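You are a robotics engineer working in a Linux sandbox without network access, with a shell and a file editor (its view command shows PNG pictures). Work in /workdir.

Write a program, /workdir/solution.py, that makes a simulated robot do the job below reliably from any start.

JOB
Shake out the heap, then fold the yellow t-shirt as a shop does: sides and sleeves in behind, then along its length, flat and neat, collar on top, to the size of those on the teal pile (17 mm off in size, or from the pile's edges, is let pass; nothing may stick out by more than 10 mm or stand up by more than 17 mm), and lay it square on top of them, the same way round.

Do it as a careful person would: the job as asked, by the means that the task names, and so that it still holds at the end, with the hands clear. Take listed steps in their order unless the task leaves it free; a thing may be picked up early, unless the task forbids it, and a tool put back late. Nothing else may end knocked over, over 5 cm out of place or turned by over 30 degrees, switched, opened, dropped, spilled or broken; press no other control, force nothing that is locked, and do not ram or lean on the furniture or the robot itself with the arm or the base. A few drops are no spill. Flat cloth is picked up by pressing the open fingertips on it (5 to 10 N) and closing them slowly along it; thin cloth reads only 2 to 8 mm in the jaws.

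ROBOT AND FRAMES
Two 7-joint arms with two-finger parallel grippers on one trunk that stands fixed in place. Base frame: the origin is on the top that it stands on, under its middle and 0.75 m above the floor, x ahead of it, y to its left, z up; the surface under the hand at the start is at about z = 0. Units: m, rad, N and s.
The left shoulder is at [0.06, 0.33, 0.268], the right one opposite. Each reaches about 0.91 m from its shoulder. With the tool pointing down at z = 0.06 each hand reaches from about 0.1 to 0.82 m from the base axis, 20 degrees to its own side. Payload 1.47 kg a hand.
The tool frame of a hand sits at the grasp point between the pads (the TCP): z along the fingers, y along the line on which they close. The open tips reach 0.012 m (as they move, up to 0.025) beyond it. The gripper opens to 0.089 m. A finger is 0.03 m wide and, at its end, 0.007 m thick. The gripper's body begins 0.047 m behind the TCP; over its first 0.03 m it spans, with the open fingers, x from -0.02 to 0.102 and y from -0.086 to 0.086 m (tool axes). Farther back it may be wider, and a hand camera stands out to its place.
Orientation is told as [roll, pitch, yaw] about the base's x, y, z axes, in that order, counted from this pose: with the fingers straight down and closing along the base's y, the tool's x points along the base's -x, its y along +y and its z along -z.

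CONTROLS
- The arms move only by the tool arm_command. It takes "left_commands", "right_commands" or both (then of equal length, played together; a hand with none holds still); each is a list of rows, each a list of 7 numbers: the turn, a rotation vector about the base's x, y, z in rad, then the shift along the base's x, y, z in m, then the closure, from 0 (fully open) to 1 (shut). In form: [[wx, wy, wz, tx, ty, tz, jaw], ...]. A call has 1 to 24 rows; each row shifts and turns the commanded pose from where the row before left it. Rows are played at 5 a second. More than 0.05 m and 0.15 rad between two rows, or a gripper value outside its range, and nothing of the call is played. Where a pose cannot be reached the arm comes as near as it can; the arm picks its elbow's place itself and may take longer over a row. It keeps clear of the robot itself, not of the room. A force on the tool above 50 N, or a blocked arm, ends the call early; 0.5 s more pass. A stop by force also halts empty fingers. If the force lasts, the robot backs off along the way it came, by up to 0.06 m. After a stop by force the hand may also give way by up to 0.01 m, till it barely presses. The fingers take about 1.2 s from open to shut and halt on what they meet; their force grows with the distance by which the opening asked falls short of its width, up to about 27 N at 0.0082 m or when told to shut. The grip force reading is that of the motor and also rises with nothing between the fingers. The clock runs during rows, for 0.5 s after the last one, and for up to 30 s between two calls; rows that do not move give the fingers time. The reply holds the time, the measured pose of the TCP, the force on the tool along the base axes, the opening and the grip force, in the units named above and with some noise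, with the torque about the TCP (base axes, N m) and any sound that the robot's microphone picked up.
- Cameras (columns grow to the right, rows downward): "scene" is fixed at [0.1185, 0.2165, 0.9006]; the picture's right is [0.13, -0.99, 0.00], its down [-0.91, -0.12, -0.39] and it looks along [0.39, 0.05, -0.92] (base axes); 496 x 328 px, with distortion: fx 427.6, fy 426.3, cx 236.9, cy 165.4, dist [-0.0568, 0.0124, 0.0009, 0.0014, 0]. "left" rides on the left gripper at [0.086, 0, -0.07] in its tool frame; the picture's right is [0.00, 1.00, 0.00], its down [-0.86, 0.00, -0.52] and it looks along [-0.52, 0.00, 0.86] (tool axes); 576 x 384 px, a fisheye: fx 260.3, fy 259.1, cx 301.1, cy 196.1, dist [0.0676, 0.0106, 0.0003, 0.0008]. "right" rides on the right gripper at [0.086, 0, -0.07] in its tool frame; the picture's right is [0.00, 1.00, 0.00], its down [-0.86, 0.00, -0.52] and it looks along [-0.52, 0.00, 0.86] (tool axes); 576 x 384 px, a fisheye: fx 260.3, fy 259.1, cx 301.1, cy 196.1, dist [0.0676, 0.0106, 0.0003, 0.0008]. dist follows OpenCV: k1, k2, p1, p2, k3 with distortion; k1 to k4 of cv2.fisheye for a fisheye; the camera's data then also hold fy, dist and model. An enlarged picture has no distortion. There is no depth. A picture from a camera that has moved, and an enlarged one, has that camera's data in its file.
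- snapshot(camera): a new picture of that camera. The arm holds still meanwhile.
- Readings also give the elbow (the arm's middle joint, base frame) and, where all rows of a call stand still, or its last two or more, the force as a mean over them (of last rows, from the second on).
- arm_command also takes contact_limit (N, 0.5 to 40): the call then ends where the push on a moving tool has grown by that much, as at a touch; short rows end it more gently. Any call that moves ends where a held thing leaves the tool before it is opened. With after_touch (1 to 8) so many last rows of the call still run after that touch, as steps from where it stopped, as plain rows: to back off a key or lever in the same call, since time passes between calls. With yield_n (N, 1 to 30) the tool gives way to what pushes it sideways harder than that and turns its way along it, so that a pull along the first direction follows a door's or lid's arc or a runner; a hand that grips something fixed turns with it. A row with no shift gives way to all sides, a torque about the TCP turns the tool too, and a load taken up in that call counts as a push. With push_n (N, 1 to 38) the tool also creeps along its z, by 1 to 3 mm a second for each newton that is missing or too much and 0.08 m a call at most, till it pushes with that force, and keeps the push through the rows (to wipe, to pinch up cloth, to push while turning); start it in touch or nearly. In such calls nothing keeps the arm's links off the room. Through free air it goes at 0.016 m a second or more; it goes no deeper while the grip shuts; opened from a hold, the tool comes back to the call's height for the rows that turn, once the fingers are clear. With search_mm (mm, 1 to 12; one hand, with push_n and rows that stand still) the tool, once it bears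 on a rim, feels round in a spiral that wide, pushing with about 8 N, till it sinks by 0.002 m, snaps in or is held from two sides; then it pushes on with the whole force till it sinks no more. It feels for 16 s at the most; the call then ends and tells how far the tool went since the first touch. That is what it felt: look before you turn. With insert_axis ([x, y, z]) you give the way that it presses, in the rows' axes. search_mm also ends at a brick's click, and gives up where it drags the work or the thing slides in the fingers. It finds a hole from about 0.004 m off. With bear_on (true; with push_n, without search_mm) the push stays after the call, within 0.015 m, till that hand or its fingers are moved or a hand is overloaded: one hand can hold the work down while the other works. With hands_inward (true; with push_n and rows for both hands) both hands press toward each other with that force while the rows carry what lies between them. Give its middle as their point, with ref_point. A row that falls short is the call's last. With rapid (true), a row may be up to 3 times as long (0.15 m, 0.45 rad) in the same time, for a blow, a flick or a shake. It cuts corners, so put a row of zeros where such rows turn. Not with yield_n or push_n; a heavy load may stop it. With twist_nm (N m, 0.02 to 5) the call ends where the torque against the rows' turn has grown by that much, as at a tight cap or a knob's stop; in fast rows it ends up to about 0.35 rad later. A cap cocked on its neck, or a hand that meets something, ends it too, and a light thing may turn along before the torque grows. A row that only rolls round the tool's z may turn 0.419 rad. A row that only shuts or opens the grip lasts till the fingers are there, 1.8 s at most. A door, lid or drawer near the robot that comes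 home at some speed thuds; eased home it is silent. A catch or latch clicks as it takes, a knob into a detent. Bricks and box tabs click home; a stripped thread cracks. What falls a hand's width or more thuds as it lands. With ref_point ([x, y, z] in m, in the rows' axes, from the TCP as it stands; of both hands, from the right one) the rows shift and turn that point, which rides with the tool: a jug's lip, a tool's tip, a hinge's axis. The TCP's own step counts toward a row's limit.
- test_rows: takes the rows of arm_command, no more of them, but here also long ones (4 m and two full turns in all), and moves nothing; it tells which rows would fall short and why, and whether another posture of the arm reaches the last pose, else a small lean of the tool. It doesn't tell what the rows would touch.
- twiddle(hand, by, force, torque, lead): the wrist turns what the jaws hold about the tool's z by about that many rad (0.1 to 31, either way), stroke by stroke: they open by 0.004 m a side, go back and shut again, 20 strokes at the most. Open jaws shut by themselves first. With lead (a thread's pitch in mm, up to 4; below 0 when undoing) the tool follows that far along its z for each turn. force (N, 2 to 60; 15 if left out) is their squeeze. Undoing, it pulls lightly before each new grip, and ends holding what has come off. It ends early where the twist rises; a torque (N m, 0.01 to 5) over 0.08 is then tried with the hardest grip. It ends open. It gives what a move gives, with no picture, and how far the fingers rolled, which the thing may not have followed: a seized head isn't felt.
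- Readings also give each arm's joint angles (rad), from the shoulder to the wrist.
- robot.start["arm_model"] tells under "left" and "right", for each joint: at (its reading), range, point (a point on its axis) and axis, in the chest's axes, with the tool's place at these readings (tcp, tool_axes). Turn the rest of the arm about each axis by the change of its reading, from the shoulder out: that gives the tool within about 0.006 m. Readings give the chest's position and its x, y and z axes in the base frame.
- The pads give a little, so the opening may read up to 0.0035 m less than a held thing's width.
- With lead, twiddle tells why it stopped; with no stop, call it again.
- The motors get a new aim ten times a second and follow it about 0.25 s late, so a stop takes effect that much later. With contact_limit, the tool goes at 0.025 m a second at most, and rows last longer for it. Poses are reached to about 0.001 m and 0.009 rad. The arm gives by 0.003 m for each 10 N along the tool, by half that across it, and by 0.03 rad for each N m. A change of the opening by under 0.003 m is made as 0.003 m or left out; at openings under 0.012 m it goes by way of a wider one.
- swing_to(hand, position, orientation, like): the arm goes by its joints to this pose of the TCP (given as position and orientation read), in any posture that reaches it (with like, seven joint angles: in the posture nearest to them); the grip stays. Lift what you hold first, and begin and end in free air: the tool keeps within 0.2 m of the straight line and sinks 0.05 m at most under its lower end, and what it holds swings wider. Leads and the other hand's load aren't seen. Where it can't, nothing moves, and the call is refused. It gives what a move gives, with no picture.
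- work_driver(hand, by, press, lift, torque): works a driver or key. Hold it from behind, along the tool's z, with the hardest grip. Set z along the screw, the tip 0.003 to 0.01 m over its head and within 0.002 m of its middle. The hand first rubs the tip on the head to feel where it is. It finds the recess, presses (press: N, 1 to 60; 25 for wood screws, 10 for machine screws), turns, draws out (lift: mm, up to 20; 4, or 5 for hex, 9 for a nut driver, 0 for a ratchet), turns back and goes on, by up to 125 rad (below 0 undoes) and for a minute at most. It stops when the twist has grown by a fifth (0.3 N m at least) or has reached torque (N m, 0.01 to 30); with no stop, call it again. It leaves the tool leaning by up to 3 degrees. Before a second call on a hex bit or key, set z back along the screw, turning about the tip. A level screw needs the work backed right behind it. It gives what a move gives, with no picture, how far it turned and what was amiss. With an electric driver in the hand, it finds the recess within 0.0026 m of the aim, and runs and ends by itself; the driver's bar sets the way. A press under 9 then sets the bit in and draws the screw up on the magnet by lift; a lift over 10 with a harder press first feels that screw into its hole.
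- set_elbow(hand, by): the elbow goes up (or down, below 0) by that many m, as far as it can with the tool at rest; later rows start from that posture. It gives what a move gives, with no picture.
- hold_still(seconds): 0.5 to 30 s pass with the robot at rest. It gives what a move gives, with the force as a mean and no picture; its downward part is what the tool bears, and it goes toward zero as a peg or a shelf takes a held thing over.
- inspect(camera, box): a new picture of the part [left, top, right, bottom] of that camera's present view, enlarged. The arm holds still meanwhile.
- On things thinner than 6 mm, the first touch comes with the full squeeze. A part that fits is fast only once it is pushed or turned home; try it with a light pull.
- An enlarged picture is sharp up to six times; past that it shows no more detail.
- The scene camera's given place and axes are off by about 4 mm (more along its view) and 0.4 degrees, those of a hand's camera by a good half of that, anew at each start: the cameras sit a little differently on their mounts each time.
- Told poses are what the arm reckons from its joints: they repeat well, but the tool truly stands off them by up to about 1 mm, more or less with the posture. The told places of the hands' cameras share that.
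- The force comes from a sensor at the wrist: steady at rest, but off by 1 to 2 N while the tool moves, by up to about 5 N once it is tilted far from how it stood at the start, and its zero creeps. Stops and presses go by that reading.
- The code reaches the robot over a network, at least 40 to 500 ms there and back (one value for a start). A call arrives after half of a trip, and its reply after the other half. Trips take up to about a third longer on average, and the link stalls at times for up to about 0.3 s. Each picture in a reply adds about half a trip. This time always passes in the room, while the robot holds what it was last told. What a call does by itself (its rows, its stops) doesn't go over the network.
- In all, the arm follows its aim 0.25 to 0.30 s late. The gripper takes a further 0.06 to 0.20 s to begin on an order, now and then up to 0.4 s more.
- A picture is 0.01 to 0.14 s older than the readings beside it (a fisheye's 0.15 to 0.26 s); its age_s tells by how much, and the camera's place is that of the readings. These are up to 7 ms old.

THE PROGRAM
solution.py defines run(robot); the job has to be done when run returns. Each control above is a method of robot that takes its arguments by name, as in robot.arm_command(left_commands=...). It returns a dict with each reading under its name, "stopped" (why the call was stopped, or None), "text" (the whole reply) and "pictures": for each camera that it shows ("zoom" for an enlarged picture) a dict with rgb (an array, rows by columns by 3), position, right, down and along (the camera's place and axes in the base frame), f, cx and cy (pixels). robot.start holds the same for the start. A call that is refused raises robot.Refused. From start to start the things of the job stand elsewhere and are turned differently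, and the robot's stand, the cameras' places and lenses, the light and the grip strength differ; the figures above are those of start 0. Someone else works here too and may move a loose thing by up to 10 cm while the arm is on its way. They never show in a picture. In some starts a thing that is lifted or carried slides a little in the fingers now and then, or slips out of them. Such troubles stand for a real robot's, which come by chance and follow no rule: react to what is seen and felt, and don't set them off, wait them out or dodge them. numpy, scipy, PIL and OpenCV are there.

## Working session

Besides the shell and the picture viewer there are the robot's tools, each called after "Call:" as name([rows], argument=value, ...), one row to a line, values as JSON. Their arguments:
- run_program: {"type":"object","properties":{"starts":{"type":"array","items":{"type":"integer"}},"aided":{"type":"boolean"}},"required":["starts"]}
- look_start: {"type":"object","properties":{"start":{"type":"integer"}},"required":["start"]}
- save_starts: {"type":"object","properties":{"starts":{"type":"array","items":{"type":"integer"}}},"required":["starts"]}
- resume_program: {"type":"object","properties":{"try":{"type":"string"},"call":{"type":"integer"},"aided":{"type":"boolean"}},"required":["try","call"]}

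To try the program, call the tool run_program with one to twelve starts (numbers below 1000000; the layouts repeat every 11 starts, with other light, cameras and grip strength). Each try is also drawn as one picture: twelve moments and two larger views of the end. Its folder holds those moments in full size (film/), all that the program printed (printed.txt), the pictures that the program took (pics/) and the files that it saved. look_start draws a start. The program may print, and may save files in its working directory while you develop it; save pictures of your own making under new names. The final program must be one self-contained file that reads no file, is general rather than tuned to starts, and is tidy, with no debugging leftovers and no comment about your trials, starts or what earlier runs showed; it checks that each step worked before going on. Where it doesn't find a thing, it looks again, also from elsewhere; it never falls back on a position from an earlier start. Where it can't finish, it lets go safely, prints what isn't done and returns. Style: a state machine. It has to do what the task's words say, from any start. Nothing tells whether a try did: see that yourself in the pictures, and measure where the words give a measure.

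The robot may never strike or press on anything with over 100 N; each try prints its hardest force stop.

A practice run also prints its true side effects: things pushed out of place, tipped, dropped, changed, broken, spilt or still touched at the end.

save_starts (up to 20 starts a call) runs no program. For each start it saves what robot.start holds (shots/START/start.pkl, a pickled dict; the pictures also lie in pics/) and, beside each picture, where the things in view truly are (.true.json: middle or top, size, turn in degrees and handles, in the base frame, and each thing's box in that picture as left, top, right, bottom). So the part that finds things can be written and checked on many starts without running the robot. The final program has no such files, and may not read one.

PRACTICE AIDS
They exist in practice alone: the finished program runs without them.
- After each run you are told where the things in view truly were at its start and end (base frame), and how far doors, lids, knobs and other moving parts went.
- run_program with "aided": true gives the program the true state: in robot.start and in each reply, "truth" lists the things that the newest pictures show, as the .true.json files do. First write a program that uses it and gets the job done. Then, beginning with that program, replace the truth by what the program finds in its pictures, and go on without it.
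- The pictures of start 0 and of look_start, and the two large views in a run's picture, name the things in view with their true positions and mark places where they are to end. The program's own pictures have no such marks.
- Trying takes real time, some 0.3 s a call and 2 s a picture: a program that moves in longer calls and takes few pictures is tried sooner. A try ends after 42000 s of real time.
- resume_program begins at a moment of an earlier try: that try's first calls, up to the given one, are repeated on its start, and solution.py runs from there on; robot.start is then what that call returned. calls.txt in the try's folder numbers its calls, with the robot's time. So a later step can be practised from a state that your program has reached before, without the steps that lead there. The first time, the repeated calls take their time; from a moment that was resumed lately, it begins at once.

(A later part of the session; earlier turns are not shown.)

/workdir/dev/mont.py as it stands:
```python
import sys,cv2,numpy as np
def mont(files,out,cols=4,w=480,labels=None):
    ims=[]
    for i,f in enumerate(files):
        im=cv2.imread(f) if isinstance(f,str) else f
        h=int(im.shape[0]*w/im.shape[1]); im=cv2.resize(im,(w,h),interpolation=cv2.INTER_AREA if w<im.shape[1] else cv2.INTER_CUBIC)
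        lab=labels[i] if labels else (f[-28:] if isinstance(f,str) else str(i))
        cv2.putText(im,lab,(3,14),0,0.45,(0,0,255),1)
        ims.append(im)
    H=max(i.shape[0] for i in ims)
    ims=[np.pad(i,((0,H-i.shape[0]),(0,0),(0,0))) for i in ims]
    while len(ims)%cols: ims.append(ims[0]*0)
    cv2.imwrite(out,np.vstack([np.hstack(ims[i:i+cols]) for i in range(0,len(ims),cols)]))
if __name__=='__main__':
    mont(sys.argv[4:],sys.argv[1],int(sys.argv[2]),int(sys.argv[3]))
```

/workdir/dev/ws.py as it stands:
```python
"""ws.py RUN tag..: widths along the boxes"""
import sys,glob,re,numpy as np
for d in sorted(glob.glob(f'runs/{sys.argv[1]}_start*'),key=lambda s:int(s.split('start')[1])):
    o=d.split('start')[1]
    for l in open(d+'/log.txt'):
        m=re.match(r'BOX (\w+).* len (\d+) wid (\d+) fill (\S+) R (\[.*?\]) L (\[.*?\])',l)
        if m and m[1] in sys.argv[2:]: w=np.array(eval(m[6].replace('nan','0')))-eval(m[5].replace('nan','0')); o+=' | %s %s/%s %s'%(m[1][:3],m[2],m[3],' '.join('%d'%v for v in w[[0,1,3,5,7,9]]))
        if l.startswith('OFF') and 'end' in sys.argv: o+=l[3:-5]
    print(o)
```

View /workdir/view/a.png

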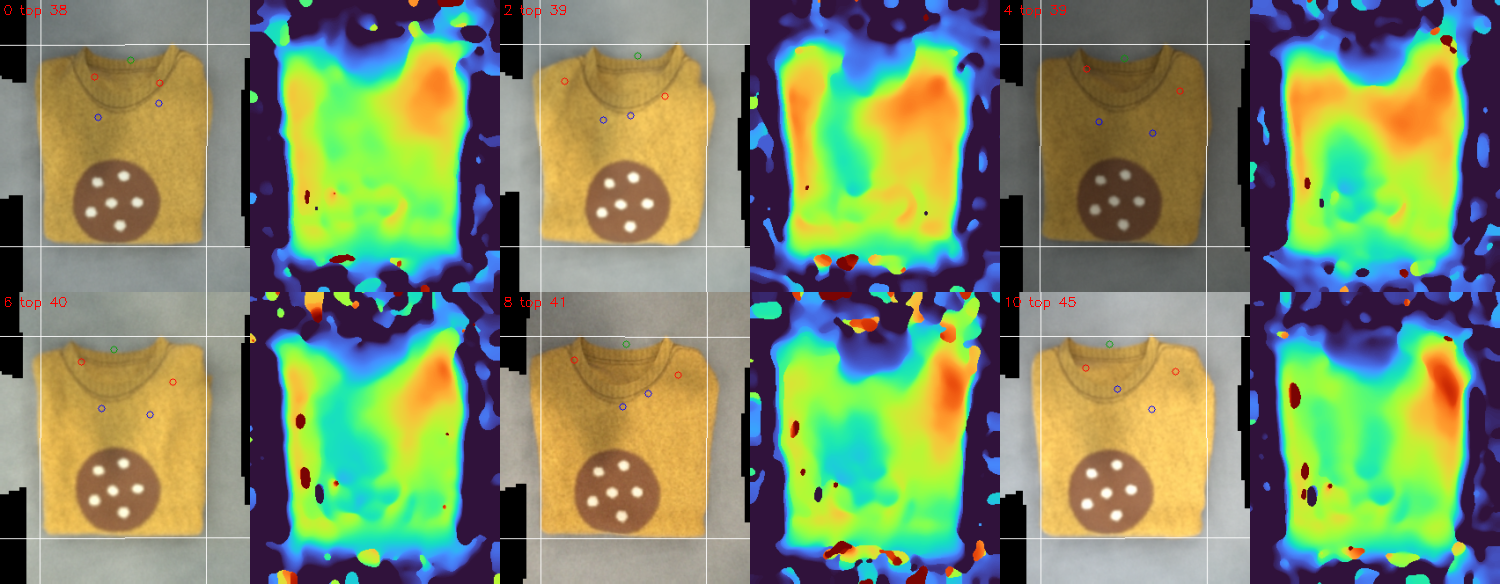

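```bash
cd /workdir; python3 dev/sv.py 015 end 2 4 6 8 10 2>&1 | tail -3; cp view/a.png view/b.png; ls runs/015_start8 runs/015_start8/film; python3 - <<'E'
from PIL import Image
im=Image.open('runs/015_start8/film.png'); print(im.size)
E
cat dev/tp.py
```

```text
runs/015_start8:
calls.txt
film
film.png
log.txt
pics
printed.txt
solution.py

runs/015_start8/film:
00_0s.png
01_19s.png
02_35s.png
03_56s.png
04_83s.png
05_103s.png
06_123s.png
07_146s.png
08_172s.png
09_207s.png
10_246s.png
11_289s.png
(1280, 1000)
"""offline helpers: load the program's parts, and pictures of runs as Views"""
import json,glob,sys,cv2,numpy as np
from scipy.spatial.transform import Rotation
G={'__name__':'sol'}; sys.modules['sol']=sys.modules[__name__]
exec(''.join(open(f).read() for f in sorted(glob.glob('/workdir/dev/parts/*.py'))),G)
if 'tool_axes' not in G: G['tool_axes']=lambda r,h: Rotation.from_euler('xyz',r[h+'_orientation']).as_matrix()@np.diag([-1.,1,-1])
globals().update({k:v for k,v in G.items() if not k.startswith('__')})
def load(png,gap=None):
    p=json.load(open(png[:-4]+'.json')); p['rgb']=cv2.imread(png)[...,::-1].copy(); c=png[:-4].split('_')[-1]; r={'pictures':{c:p}}
    if c in('left','right'):
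        d,a,y=[np.array(p[k]) for k in('down','along','right')]; R=Rotation.from_matrix(np.c_[-0.856*d-0.517*a,y,-0.517*d+0.856*a]).as_matrix()
        r.update({c+'_position':np.array(p['position'])-R@[0.086,0,-0.07],c+'_orientation':Rotation.from_matrix(R@np.diag([-1.,1,-1])).as_euler('xyz'),c+'_finger_gap':gap})
    v=View(r,c)
    if gap is None: v.hand=None
    return v
def paint(views,grid,z):
    s=np.zeros(grid.shape+(3,)); n=np.zeros(grid.shape+(1,))+1e-6
    for v in views:
        w=grid.seen(v,z)[...,None]; s+=grid.sample(v,v.rgb,z)*w; n+=w
    return np.ascontiguousarray((s/n).astype(np.uint8)[...,::-1])
def px(grid,p): return tuple(int(round(v)) for v in ((grid.corner-np.asarray(p)[:2])/grid.cell)[::-1])
def dots(im,grid,P,col,r=0):
    for p in np.atleast_2d(P):
        if np.isfinite(p).all(): cv2.circle(im,px(grid,p),r,col,-1 if r<3 else 1)
def runs(n): return sorted(glob.glob(f'/workdir/runs/{n}_start*'),key=lambda s:int(s.split('start')[1]))
def pics(d,c='right'): return sorted(glob.glob(d+f'/pics/*_{c}.png'))
sys.path.insert(0,'/workdir/dev')
from mont import mont
import re
def sets(d):
    """[(tag, camera, [views], [following log lines])] for each levelled set of views in a run"""
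    F=sorted(f for f in glob.glob(d+'/pics/*.png') if not f.split('/')[-1].startswith('000')); out=[]; cur=[]; k=0
    for l in open(d+'/log.txt'):
        if l.startswith('PIC'): w=l.split(); cur.append((w[2],w[3],F[k],None if w[4]=='None' else float(w[4]))); k+=1
        elif l.startswith('LEVEL'):
            w=l.split(); n=int(w[2]) if len(w)>2 else 3; V=[load(c[2],c[3]) for c in cur[-n:]]
            for v in V: v.position[2]+=float(w[1])
            out.append((cur[-1][0],cur[-1][1],V,[])); cur=[]
        elif out and not l.startswith('['): out[-1][3].append(l)
    return out
class RGrid(Grid):
    """a grid along given axes"""
    def __init__(s,ax,l,w,cell): s.ax=ax; Grid.__init__(s,-l,l,-w,w,cell)
    def to_table(s,c): p=Grid.to_table(s,c); return s.ax.origin+p[...,:1]*s.ax.up+p[...,1:]*left_of(s.ax.up)
_px=px
def px(g,p): return _px(g,g.ax.local(np.asarray(p)[:2]) if hasattr(g,'ax') else p)
def boxof(lines,tag=''):
    for l in lines:
        m=re.match(r'BOX '+tag+r'.*?\[(-?\d+), (-?\d+)\] (\S+)',l)
        if m: return Axes(np.array([int(m[1]),int(m[2])])/1e3,heading(float(m[3])))
def truth(lines):
    for l in lines:
        m=re.search(r'TRUTH.*?(\[\[.*?\]\]) neck (\[.*?\]) top (\S+)',l)
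        if m: return np.array(eval(m[1])+[eval(m[2])]),float(m[3])
def cmap(H,lo,hi): return cv2.applyColorMap(np.clip((H-lo)/(hi-lo)*255,0,255).astype(np.uint8),cv2.COLORMAP_TURBO)
```

View /workdir/view/b.png

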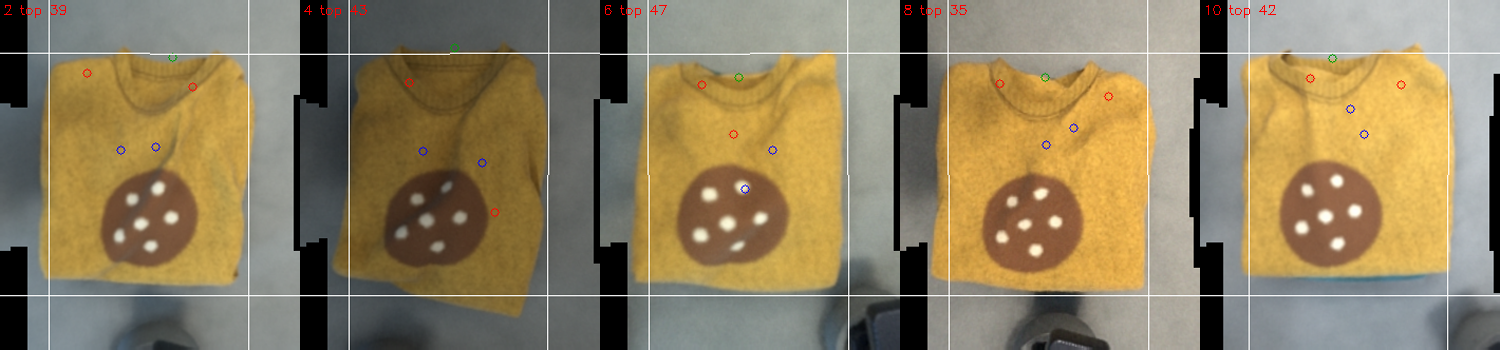

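View /workdir/runs/015_start8/film.png

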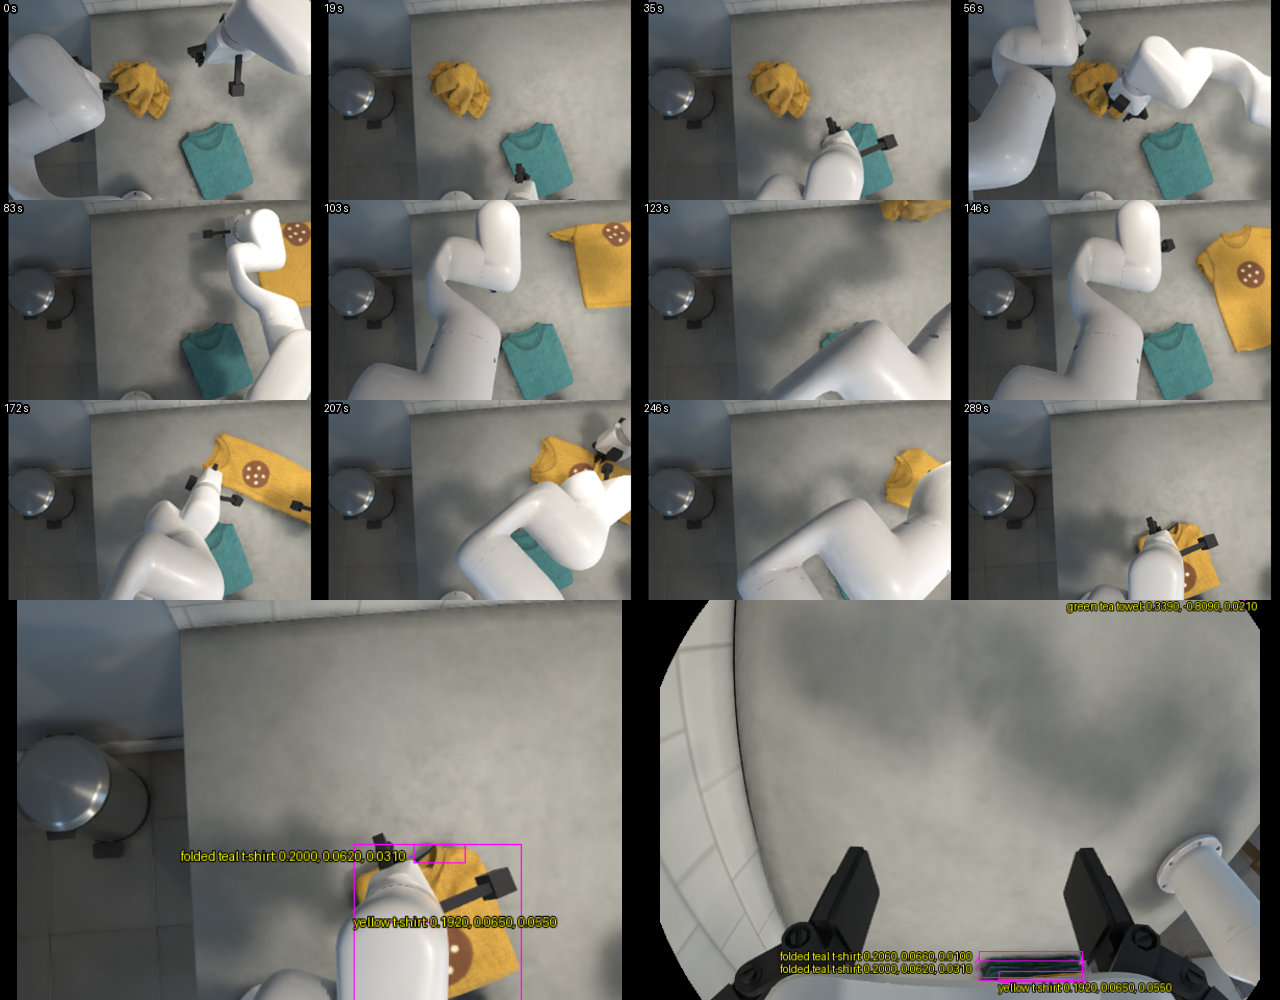

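```bash
cd /workdir; python3 dev/ws.py 014 strip packet; python3 dev/sv.py 014 place 2>&1 | tail -3; grep -n "mode4" -A8 runs/014_start0/solution.py | sed -n 1,40p | cut -c1-200 | grep -v "^--" | tail -28
```

```text
0 | str 438/187 145 155 164 175 179 180 | pac 227/207 175 179 183 192 206 197
1 | str 431/189 171 178 169 173 172 169 | pac 237/226 180 188 196 212 225 209
2 | str 447/183 143 163 172 177 176 174 | pac 231/211 171 186 191 197 209 193
3 | str 442/190 149 148 165 177 180 179 | pac 227/200 136 179 181 189 197 195
4 | str 436/188 137 181 168 173 174 173 | pac 236/211 118 179 185 197 208 210
5 | str 435/184 178 175 176 180 180 173 | pac 246/268 139 189 211 241 263 233
6 | str 435/185 166 176 177 180 177 172 | pac 232/219 185 191 196 211 219 215
7 | str 439/186 168 177 172 173 172 171 | pac 227/197 163 178 180 188 191 175
8 | str 438/184 164 164 171 176 178 175 | pac 236/226 158 180 193 209 224 201
9 | str 437/181 171 170 170 172 174 173 | pac 231/215 175 181 189 202 214 207
10 | str 438/187 134 163 169 175 181 180 | pac 232/223 180 186 192 208 222 193
11 | str 434/178 146 162 165 166 166 169 | pac 236/183 152 170 174 178 178 174
715-    """Grips on both sides of the axes' origin whose jaws close along the axes."""
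716-    yaw = wrap(angle(axes.up)) - 1.5 * np.pi
717-    grips = {hand: pose(axes.point(0, sign * half), z, yaw, -sign * splay * left_of(axes.up), gap)
718-             for hand, sign in SIDES}
719-    return both_cleared(grips, left_of(axes.up), 100)
780:    if T['mode4'] == 0:
781-        hold.carry(hold.at(start, 0, 0.04), hold.at(start, 0.08, 0.13, 0.2),
782-                   hold.at(start, 0.14, 0.235, 0.6), {**hold.at(PACKET, 0.23, 0.25, 0.8), 'rows': 3})
783-        hold.carry(hold.at(PACKET, 0.215, 0.22, 0.7), hold.at(PACKET, 0.12, 0.13, 0.5),
784-                   hold.at(PACKET, 0.04, 0.055, 0.5), hold.at(PACKET, 0, 0.014 + 0.9 * hold.depth, 0.5))
785-    else:
786-        hold.carry(hold.at(start, 0, 0.04), hold.at(start, 0.08, 0.11, 0.2), hold.at(start, 0.16, 0.17, 0.3))
787-        hold.carry(hold.at(start, 0.06, 0.17, 0.3), hold.at(start, -0.03, 0.14, 0.4),
788-                   hold.at(start, -0.09, 0.06, 0.5), hold.at(start, -0.12, 0.014 + 0.9 * hold.depth, 0.5))
980:    K=Axes(PACKET.point(0.115),PACKET.up) if T['mode4']==0 else Axes(F.point(-0.01),F.up)
981-    stage('pile1'); j.measure_pile(j.pile.axes); boxlog('pile %.4f'%j.pile_top,j.pile)
982-    stage('place','place'); j.behold(j.views_close(K,0.06),0.012); tr(spy,'S4'); b=fit_box(j.sight.shirt,K.up); boxlog('packet',b)
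983-    s=b.length/2-T['in5']; e=b.edges([s])[0]; j.do_place(Axes(b.axes.point(s,e.mean()),b.axes.up),e[1]-e[0],Axes(j.pile.axes.point(s,e.mean()),j.pile.axes.up))
984-    def end(tag):
985-        stage(tag); V=j.views_close(j.pile.axes,0.06,0.04); j.behold(V,j.pile_top+0.012); tr(spy,tag); b=fit_box(j.sight.shirt,j.pile.axes.up); boxlog(tag,b)
986-        log('OFF',mm(j.pile.axes.local(b.axes.origin)),'%.1f deg'%np.degrees(wrap(angle(b.axes.up)-angle(j.pile.axes.up)))); return V
987-    V=end('end')
988-    if T['pat']:
994:    T.update(over=[0.005,0.025][i%2],gap3=[0.036,0.05][i//2%2],ease3=[0.003,0.008][i//6],mode4=int(i%4==3),gap4=[0.064,0.05,0.075][i%3],taut4=[0.002,0.006][(i+1)//2%2],in5=[0.035,0.05][i//3%2],pat
995-    log('variant',i,T)
996-    try: main(spy,j,i)
997-    except Exception as m:
998-        import traceback; log(traceback.format_exc()[-300:]); print('MISHAP',spy.tag,spy.n,repr(m)[:80])
```

View /workdir/view/a.png

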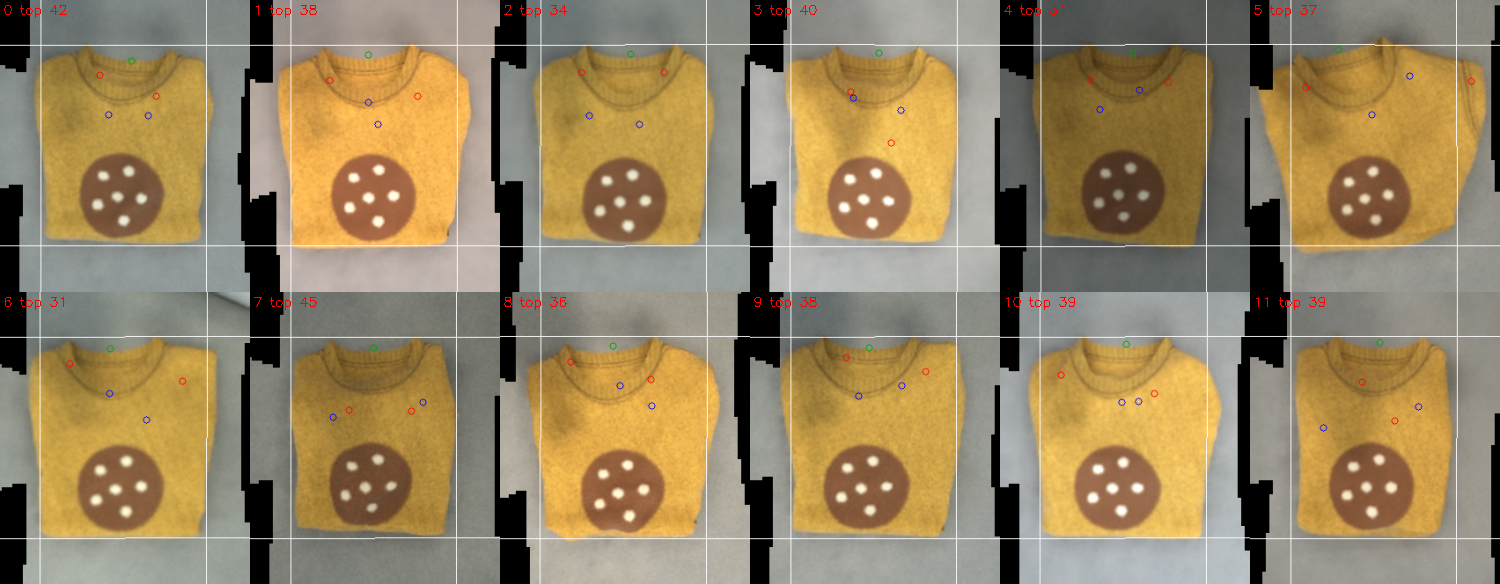

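```bash
cd /workdir
cp dev/parts/3_job.py dev/old_3_job.py; cp dev/parts/4_run.py dev/old_4_run.py; cat dev/fake.py; head -c 600 dev/ids.py; echo; tail -3 dev/ids.py | cut -c1-300; sed -n 1,200p dev/mock.py | cut -c1-220
```

```text
"""run the tail on the mock with faked perception, to catch typos"""
import sys; sys.path.insert(0,'dev')
from mock import *
from tp import load,pics,runs
g={'__name__':'__main__'}; exec(open('solution.py').read(),g); A=np.array
def poly(ax,P,chest=None):
    ax=Ax(ax.origin+rng.normal(0,0.012,2),hd(g['angle'](ax.up)+rng.normal(0,0.06))); G=g['Grid'](*g['TABLE']); import cv2; m=np.zeros(G.shape,np.uint8); Q=A([ax.point(*p) for p in P]); cv2.fillPoly(m,[np.round((G.corner-Q)/G.cell)[:,::-1].astype(np.int32)],1)
    return g['Sight']([],g['Patch'].largest(G,m>0,np.ones(G.shape,bool),0.004),None if chest is None else ax.point(chest))
Ax=g['Axes']; hd=g['heading']; rect=lambda l,w:[(-l/2,-w/2),(l/2,-w/2),(l/2,w/2),(-l/2,w/2)]
tee=[(0,-.16),(.27,-.16),(.29,-.245),(.42,-.17),(.43,0),(.42,.17),(.29,.245),(.27,.16),(0,.16)]
def behold(j,v,z):
    t=j.arms.robot.tag; S=g['STRIP']; K=g['PACKET']
    j.sight={'shake':lambda:poly(Ax(A([.48,.28]),hd(.5)),[(-.12,0),(0,-.08),(.12,0),(0,.08)]),'flat':lambda:poly(Ax(A([.36,-.29]),hd(0)),[(0,-.16),(.27,-.245),(.3,0),(.27,.245),(0,.16)],.26),'sides':lambda:poly(g['SPREAD'],tee,.26),
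      'length':lambda:poly(Ax(S.point(.093),g['left_of'](S.up)),rect(.43,.185)),'place':lambda:poly(Ax(S.point(.093,-0.045),g['left_of'](S.up)),rect(.23,.19))}.get(t,lambda:poly(j.pile.axes,rect(.23,.19)))(); return j.sight
def mp(j,near): j.views_close(near,.06,.04); P=[t for t in j.arms.robot.start['truth'] if t['name'].startswith('folded')][0]; j.pile=g['fit_box'](poly(Ax(A(P['centre'][:2]),hd(np.radians(P['yaw']+90))),rect(.22,.18)).shirt,hd(0)); j.pile_top=.036
g['Job'].behold=behold; g['Job'].measure_pile=mp; g['Job'].has_moved=lambda *a:False; g['Job'].search=lambda j,c:A([.48,.28]) if c is g['yellowness'] else A([.2,.08])
_t=g['Hold'].tauten; g['Hold'].tauten=lambda h,most,ease:_t(h,max(.245-h.half,.001) if most>.1 else .002,ease)
import io,contextlib,os
exec(os.environ.get('X',''),g)
IDS={0: [0.3505, 0.4932, 0.2934], 1: [0.4157, 0.487, 0.2769], 2: [0.3742, 0.4045, 0.3288], 3: [0.3468, 0.4429, 0.3423], 4: [0.3546, 0.46, 0.3719], 5: [0.379, 0.5167, 0.3238], 6: [0.3435, 0.4812, 0.3349], 7: [0.3231, 0.4735, 0.372], 8: [0.3927, 0.4073, 0.2711], 9: [0.371, 0.5222, 0.3367], 10: [0.4078, 0.5288, 0.2646], 11: [0.3218, 0.4257, 0.3655], 12: [0.3915, 0.4903, 0.3441], 13: [0.3228, 0.4577, 0.3729], 14: [0.3728, 0.5211, 0.3126], 15: [0.4087, 0.4792, 0.3276], 16: [0.4251, 0.4799, 0.2853], 17: [0.369, 0.5242, 0.3524], 18: [0.4001, 0.4121, 0.3365], 19: [0.4077, 0.4214, 0.3036]}
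def which(ro
IDS={0: [0.3505, 0.4932, 0.2934], 1: [0.4157, 0.487, 0.2769], 2: [0.3742, 0.4045, 0.3288], 3: [0.3468, 0.4429, 0.3423], 4: [0.3546, 0.46, 0.3719], 5: [0.379, 0.5167, 0.3238], 6: [0.3435, 0.4812, 0.3349], 7: [0.3231, 0.4735, 0.372], 8: [0.3927, 0.4073, 0.2711], 9: [0.371, 0.5222, 0.3367], 10: [0.4078
def which(robot): return min(IDS,key=lambda i:np.linalg.norm(np.array(IDS[i])-robot.start["left_position"]))
"""kinematic stand-in for the robot: checks row limits, reach, joint limits, shelf, wall, table, arm-arm distance"""
import sys,pickle,json,numpy as np
sys.path.insert(0,'/workdir/dev')
from kin import Kin
from scipy.spatial.transform import Rotation as Rot
R0=np.diag([-1.,1.,-1.])
def segd(a,b,c,d):
    t=np.linspace(0,1,9)[:,None]; P=a+(b-a)*t; Q=c+(d-c)*t
    return np.linalg.norm(P[:,None]-Q[None],axis=2).min()
class Refused(Exception): pass
class Mock:
    Refused=Refused
    def __init__(s,n,verbose=True):
        d=pickle.load(open(f'/workdir/shots/{n}/start.pkl','rb')); s.start=d; s.n=n; s.verbose=verbose
        s.things=sum([json.load(open(f'/workdir/shots/{n}/pics/000_{c}.true.json'))['things'] for c in('left','right','scene')],[]); d['truth']=s.things
        s.K={h:Kin(d['arm_model'][h],np.array([0,0,0.268])) for h in('left','right')}
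        s.q={h:s.K[h].q0.copy() for h in s.K}; s.cmd={h:list(s.K[h].fk(s.q[h])[:2]) for h in s.K}; s.gap={h:0.0888 for h in s.K}
        s.t=0; s.calls=0; s.shelf=0.45 if n%11==6 else 0.50; s.wall=s.shelf+0.24; s.warn=[]
    def caps(s,h):
        p,R,P,A=s.K[h].fk(s.q[h]); x,y,z=R.T; T=p-0.247*z; g=s.gap[h]/2
        return {'upper':(P[1],P[3],0.055),'fore':(P[3],P[4],0.05),'wrist':(P[4],T,0.045),'axis':(T,p-0.08*z,0.045),'palm':(p-0.065*z-0.06*y,p-0.065*z+0.06*y,0.025),
          'cam':(p-0.075*z+0.03*x,p-0.075*z+0.086*x,0.02),'f1':(p+0.01*z+(g+.004)*y,p-0.05*z+(g+.015)*y,0.011),'f2':(p+0.01*z-(g+.004)*y,p-0.05*z-(g+.015)*y,0.011),'base':(P[1],P[1]*[1,1,0]+[0,0,0.07],0.06)}
    def check(s,note):
        C={h:s.caps(h) for h in s.K}
        for h in C:
            for k,(a,b,r) in C[h].items():
                P=a+(b-a)*np.linspace(0,1,7)[:,None]
                d=np.hypot(np.maximum(s.shelf-P[:,0],0),np.maximum(np.maximum(0.575-P[:,2],P[:,2]-0.66),0)).min()-r
                note(h+' '+k+' shelf',d,0.008); note(h+' '+k+' wall',s.wall-P[:,0].max()-r,0.004)
                if k[0]!='f' and k!='base' or k=='fore': note(h+' '+k+' table',P[:,2].min()-r,0.012)
                if k not in('base','upper'): note(h+' '+k+' pole',min(segd(a,b,np.array([-0.02,0,z]),np.array([-0.02,0,z+.2])) for z in(0,.2,.4))-r-0.015,0.005)
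                if k in('axis','palm','cam','f1','f2','wrist'): note(h+' '+k+' ownbase',segd(a,b,*C[h]['base'][:2])-r-0.06,0.005)
        for k,(a,b,r) in C['left'].items():
            for k2,(c,d,r2) in C['right'].items():
                if np.linalg.norm(a+b-c-d)/2<0.5: note('arms '+k+'/'+k2,segd(a,b,c,d)-r-r2,0.005)
    def reply(s,pics=None):
        r={'stopped':None,'text':'','time':s.t,'pictures':pics or {},'truth':s.things}
        for h in s.K:
            p,R,P,A=s.K[h].fk(s.q[h])
            r.update({h+'_position':p.tolist(),h+'_orientation':Rot.from_matrix(R@R0.T).as_euler('xyz').tolist(),h+'_force':[0,0,0],h+'_finger_gap':max(s.gap[h],0.006),h+'_joint angles':s.q[h].tolist(),h+'_elbow':P[3].to
        return r
    def row_done(s): pass
    def solve(s,h):
        K=s.K[h]; q=s.q[h].copy(); p0,R0_,_,_=K.fk(q); p1,R1=s.cmd[h]; rv=Rot.from_matrix(R1@R0_.T).as_rotvec()
        for j in (0.25,0.5,0.75,1,1,1,1,1,1,1,1):
            p=p0+(p1-p0)*j; R=Rot.from_rotvec(rv*j).as_matrix()@R0_
            pp,RR,P,A=K.fk(q); e=np.r_[p-pp,0.3*Rot.from_matrix(R@RR.T).as_rotvec()]
            if j==1 and np.linalg.norm(e)<3e-4: break
            J=np.vstack([np.cross(A,pp-P).T,0.3*A.T]); q+=J.T@np.linalg.solve(J@J.T+0.02**2*np.eye(6),e)
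        s.jump=np.abs(q-s.q[h]).max()
        return q,np.linalg.norm(e)
    def swing_to(s,hand,position,orientation,like):
        s.calls+=1; s.t+=2; s.cmd[hand]=[np.array(position),Rot.from_euler('xyz',orientation).as_matrix()@R0]
        q,e=s.K[hand].ik(*s.cmd[hand],like); assert e<0.002,('swing',hand,e); s.swing=max(getattr(s,'swing',0),np.linalg.norm(s.K[hand].fk((q+s.q[hand])/2)[0]-position)); s.q[hand]=q; return s.reply()
    def arm_command(s,left_commands=None,right_commands=None,rapid=False,**k):
        s.calls+=1; C={h:c for h,c in(('left',left_commands),('right',right_commands)) if c is not None}; n=len(list(C.values())[0]); m=3 if rapid else 1
        assert 1<=n<=24; W={}
        def note(k,v,lim):
            if v<lim and v<W.get(k,9): W[k]=v
        for i in range(n):
            still=True; dj=0
            for h,c in C.items():
                r=np.array(c[i]); assert np.linalg.norm(r[:3])<=0.15*m and np.linalg.norm(r[3:6])<=0.05*m and 0<=r[6]<=1,(h,r)
                s.cmd[h]=[s.cmd[h][0]+r[3:6],Rot.from_rotvec(r[:3]).as_matrix()@s.cmd[h][1]]
                g=0.089*(1-r[6]); dj=max(dj,abs(g-s.gap[h])); s.gap[h]=g; still&=np.abs(r[:6]).max()<1e-9
                q,e=s.solve(h); s.q[h]=q; note(h+' unreachable',-e,-0.002)
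                mg=np.minimum(q-s.K[h].lim[:,0],s.K[h].lim[:,1]-q); mg[3]+=0.12; note(h+' j%d'%(mg.argmin()+1),mg.min(),0.25); note(h+' jump',0.9*m**0.5-s.jump,0)
            if still and dj>1e-4: note('jaw-only row',0,1)
            s.check(note); s.t+=0.2; s.row_done()
        s.t+=0.7
        if W:
            s.warn.append((s.calls,W))
            if s.verbose: print('MOCK',s.calls,getattr(s,'tag',''),*['%s %.3f;'%(k,v) for k,v in sorted(W.items(),key=lambda x:x[1])[:2]])
        return s.reply()
    def snapshot(s,camera): s.calls+=1; s.t+=0.2; return {'pictures':{camera:s.start['pictures'][camera]},'text':''}
    def inspect(s,camera,box): s.calls+=1; s.t+=0.2; return s.reply({'zoom':s.start['pictures'][camera]})
    def hold_still(s,seconds): s.calls+=1; s.t+=seconds; return s.reply()
if __name__=='__main__':
    import io,contextlib
    for n in map(int,sys.argv[1:]):
        g={'__name__':'__main__'}; exec(open('/workdir/solution.py').read(),g); m=Mock(n); b=io.StringIO()
        try:
            with contextlib.redirect_stdout(b): g['run'](m)
        finally: print('start',n,'t=%.0f'%m.t,'calls',m.calls,'swing %.1f'%getattr(m,'swing',0),end=' '); print(*[l[5:]+' |' for l in b.getvalue().split('\n') if 'MOCK' in l or 'MISHAP' in l][:7])
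```

Call:
save_starts(starts=[100,101,102,103,104,105,106,107,108,109,110,111])

```text
shots/100: start.pkl, pics/000_scene.true.json, pics/000_right.true.json, pics/000_left.true.json
shots/101: start.pkl, pics/000_scene.true.json, pics/000_right.true.json, pics/000_left.true.json
shots/102: start.pkl, pics/000_scene.true.json, pics/000_right.true.json, pics/000_left.true.json
shots/103: start.pkl, pics/000_scene.true.json, pics/000_right.true.json, pics/000_left.true.json
shots/104: start.pkl, pics/000_scene.true.json, pics/000_right.true.json, pics/000_left.true.json
shots/105: start.pkl, pics/000_scene.true.json, pics/000_right.true.json, pics/000_left.true.json
shots/106: start.pkl, pics/000_scene.true.json, pics/000_right.true.json, pics/000_left.true.json
shots/107: start.pkl, pics/000_scene.true.json, pics/000_right.true.json, pics/000_left.true.json
shots/108: start.pkl, pics/000_scene.true.json, pics/000_right.true.json, pics/000_left.true.json
shots/109: start.pkl, pics/000_scene.true.json, pics/000_right.true.json, pics/000_left.true.json
shots/110: start.pkl, pics/000_scene.true.json, pics/000_right.true.json, pics/000_left.true.json
shots/111: start.pkl, pics/000_scene.true.json, pics/000_right.true.json, pics/000_left.true.json
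```

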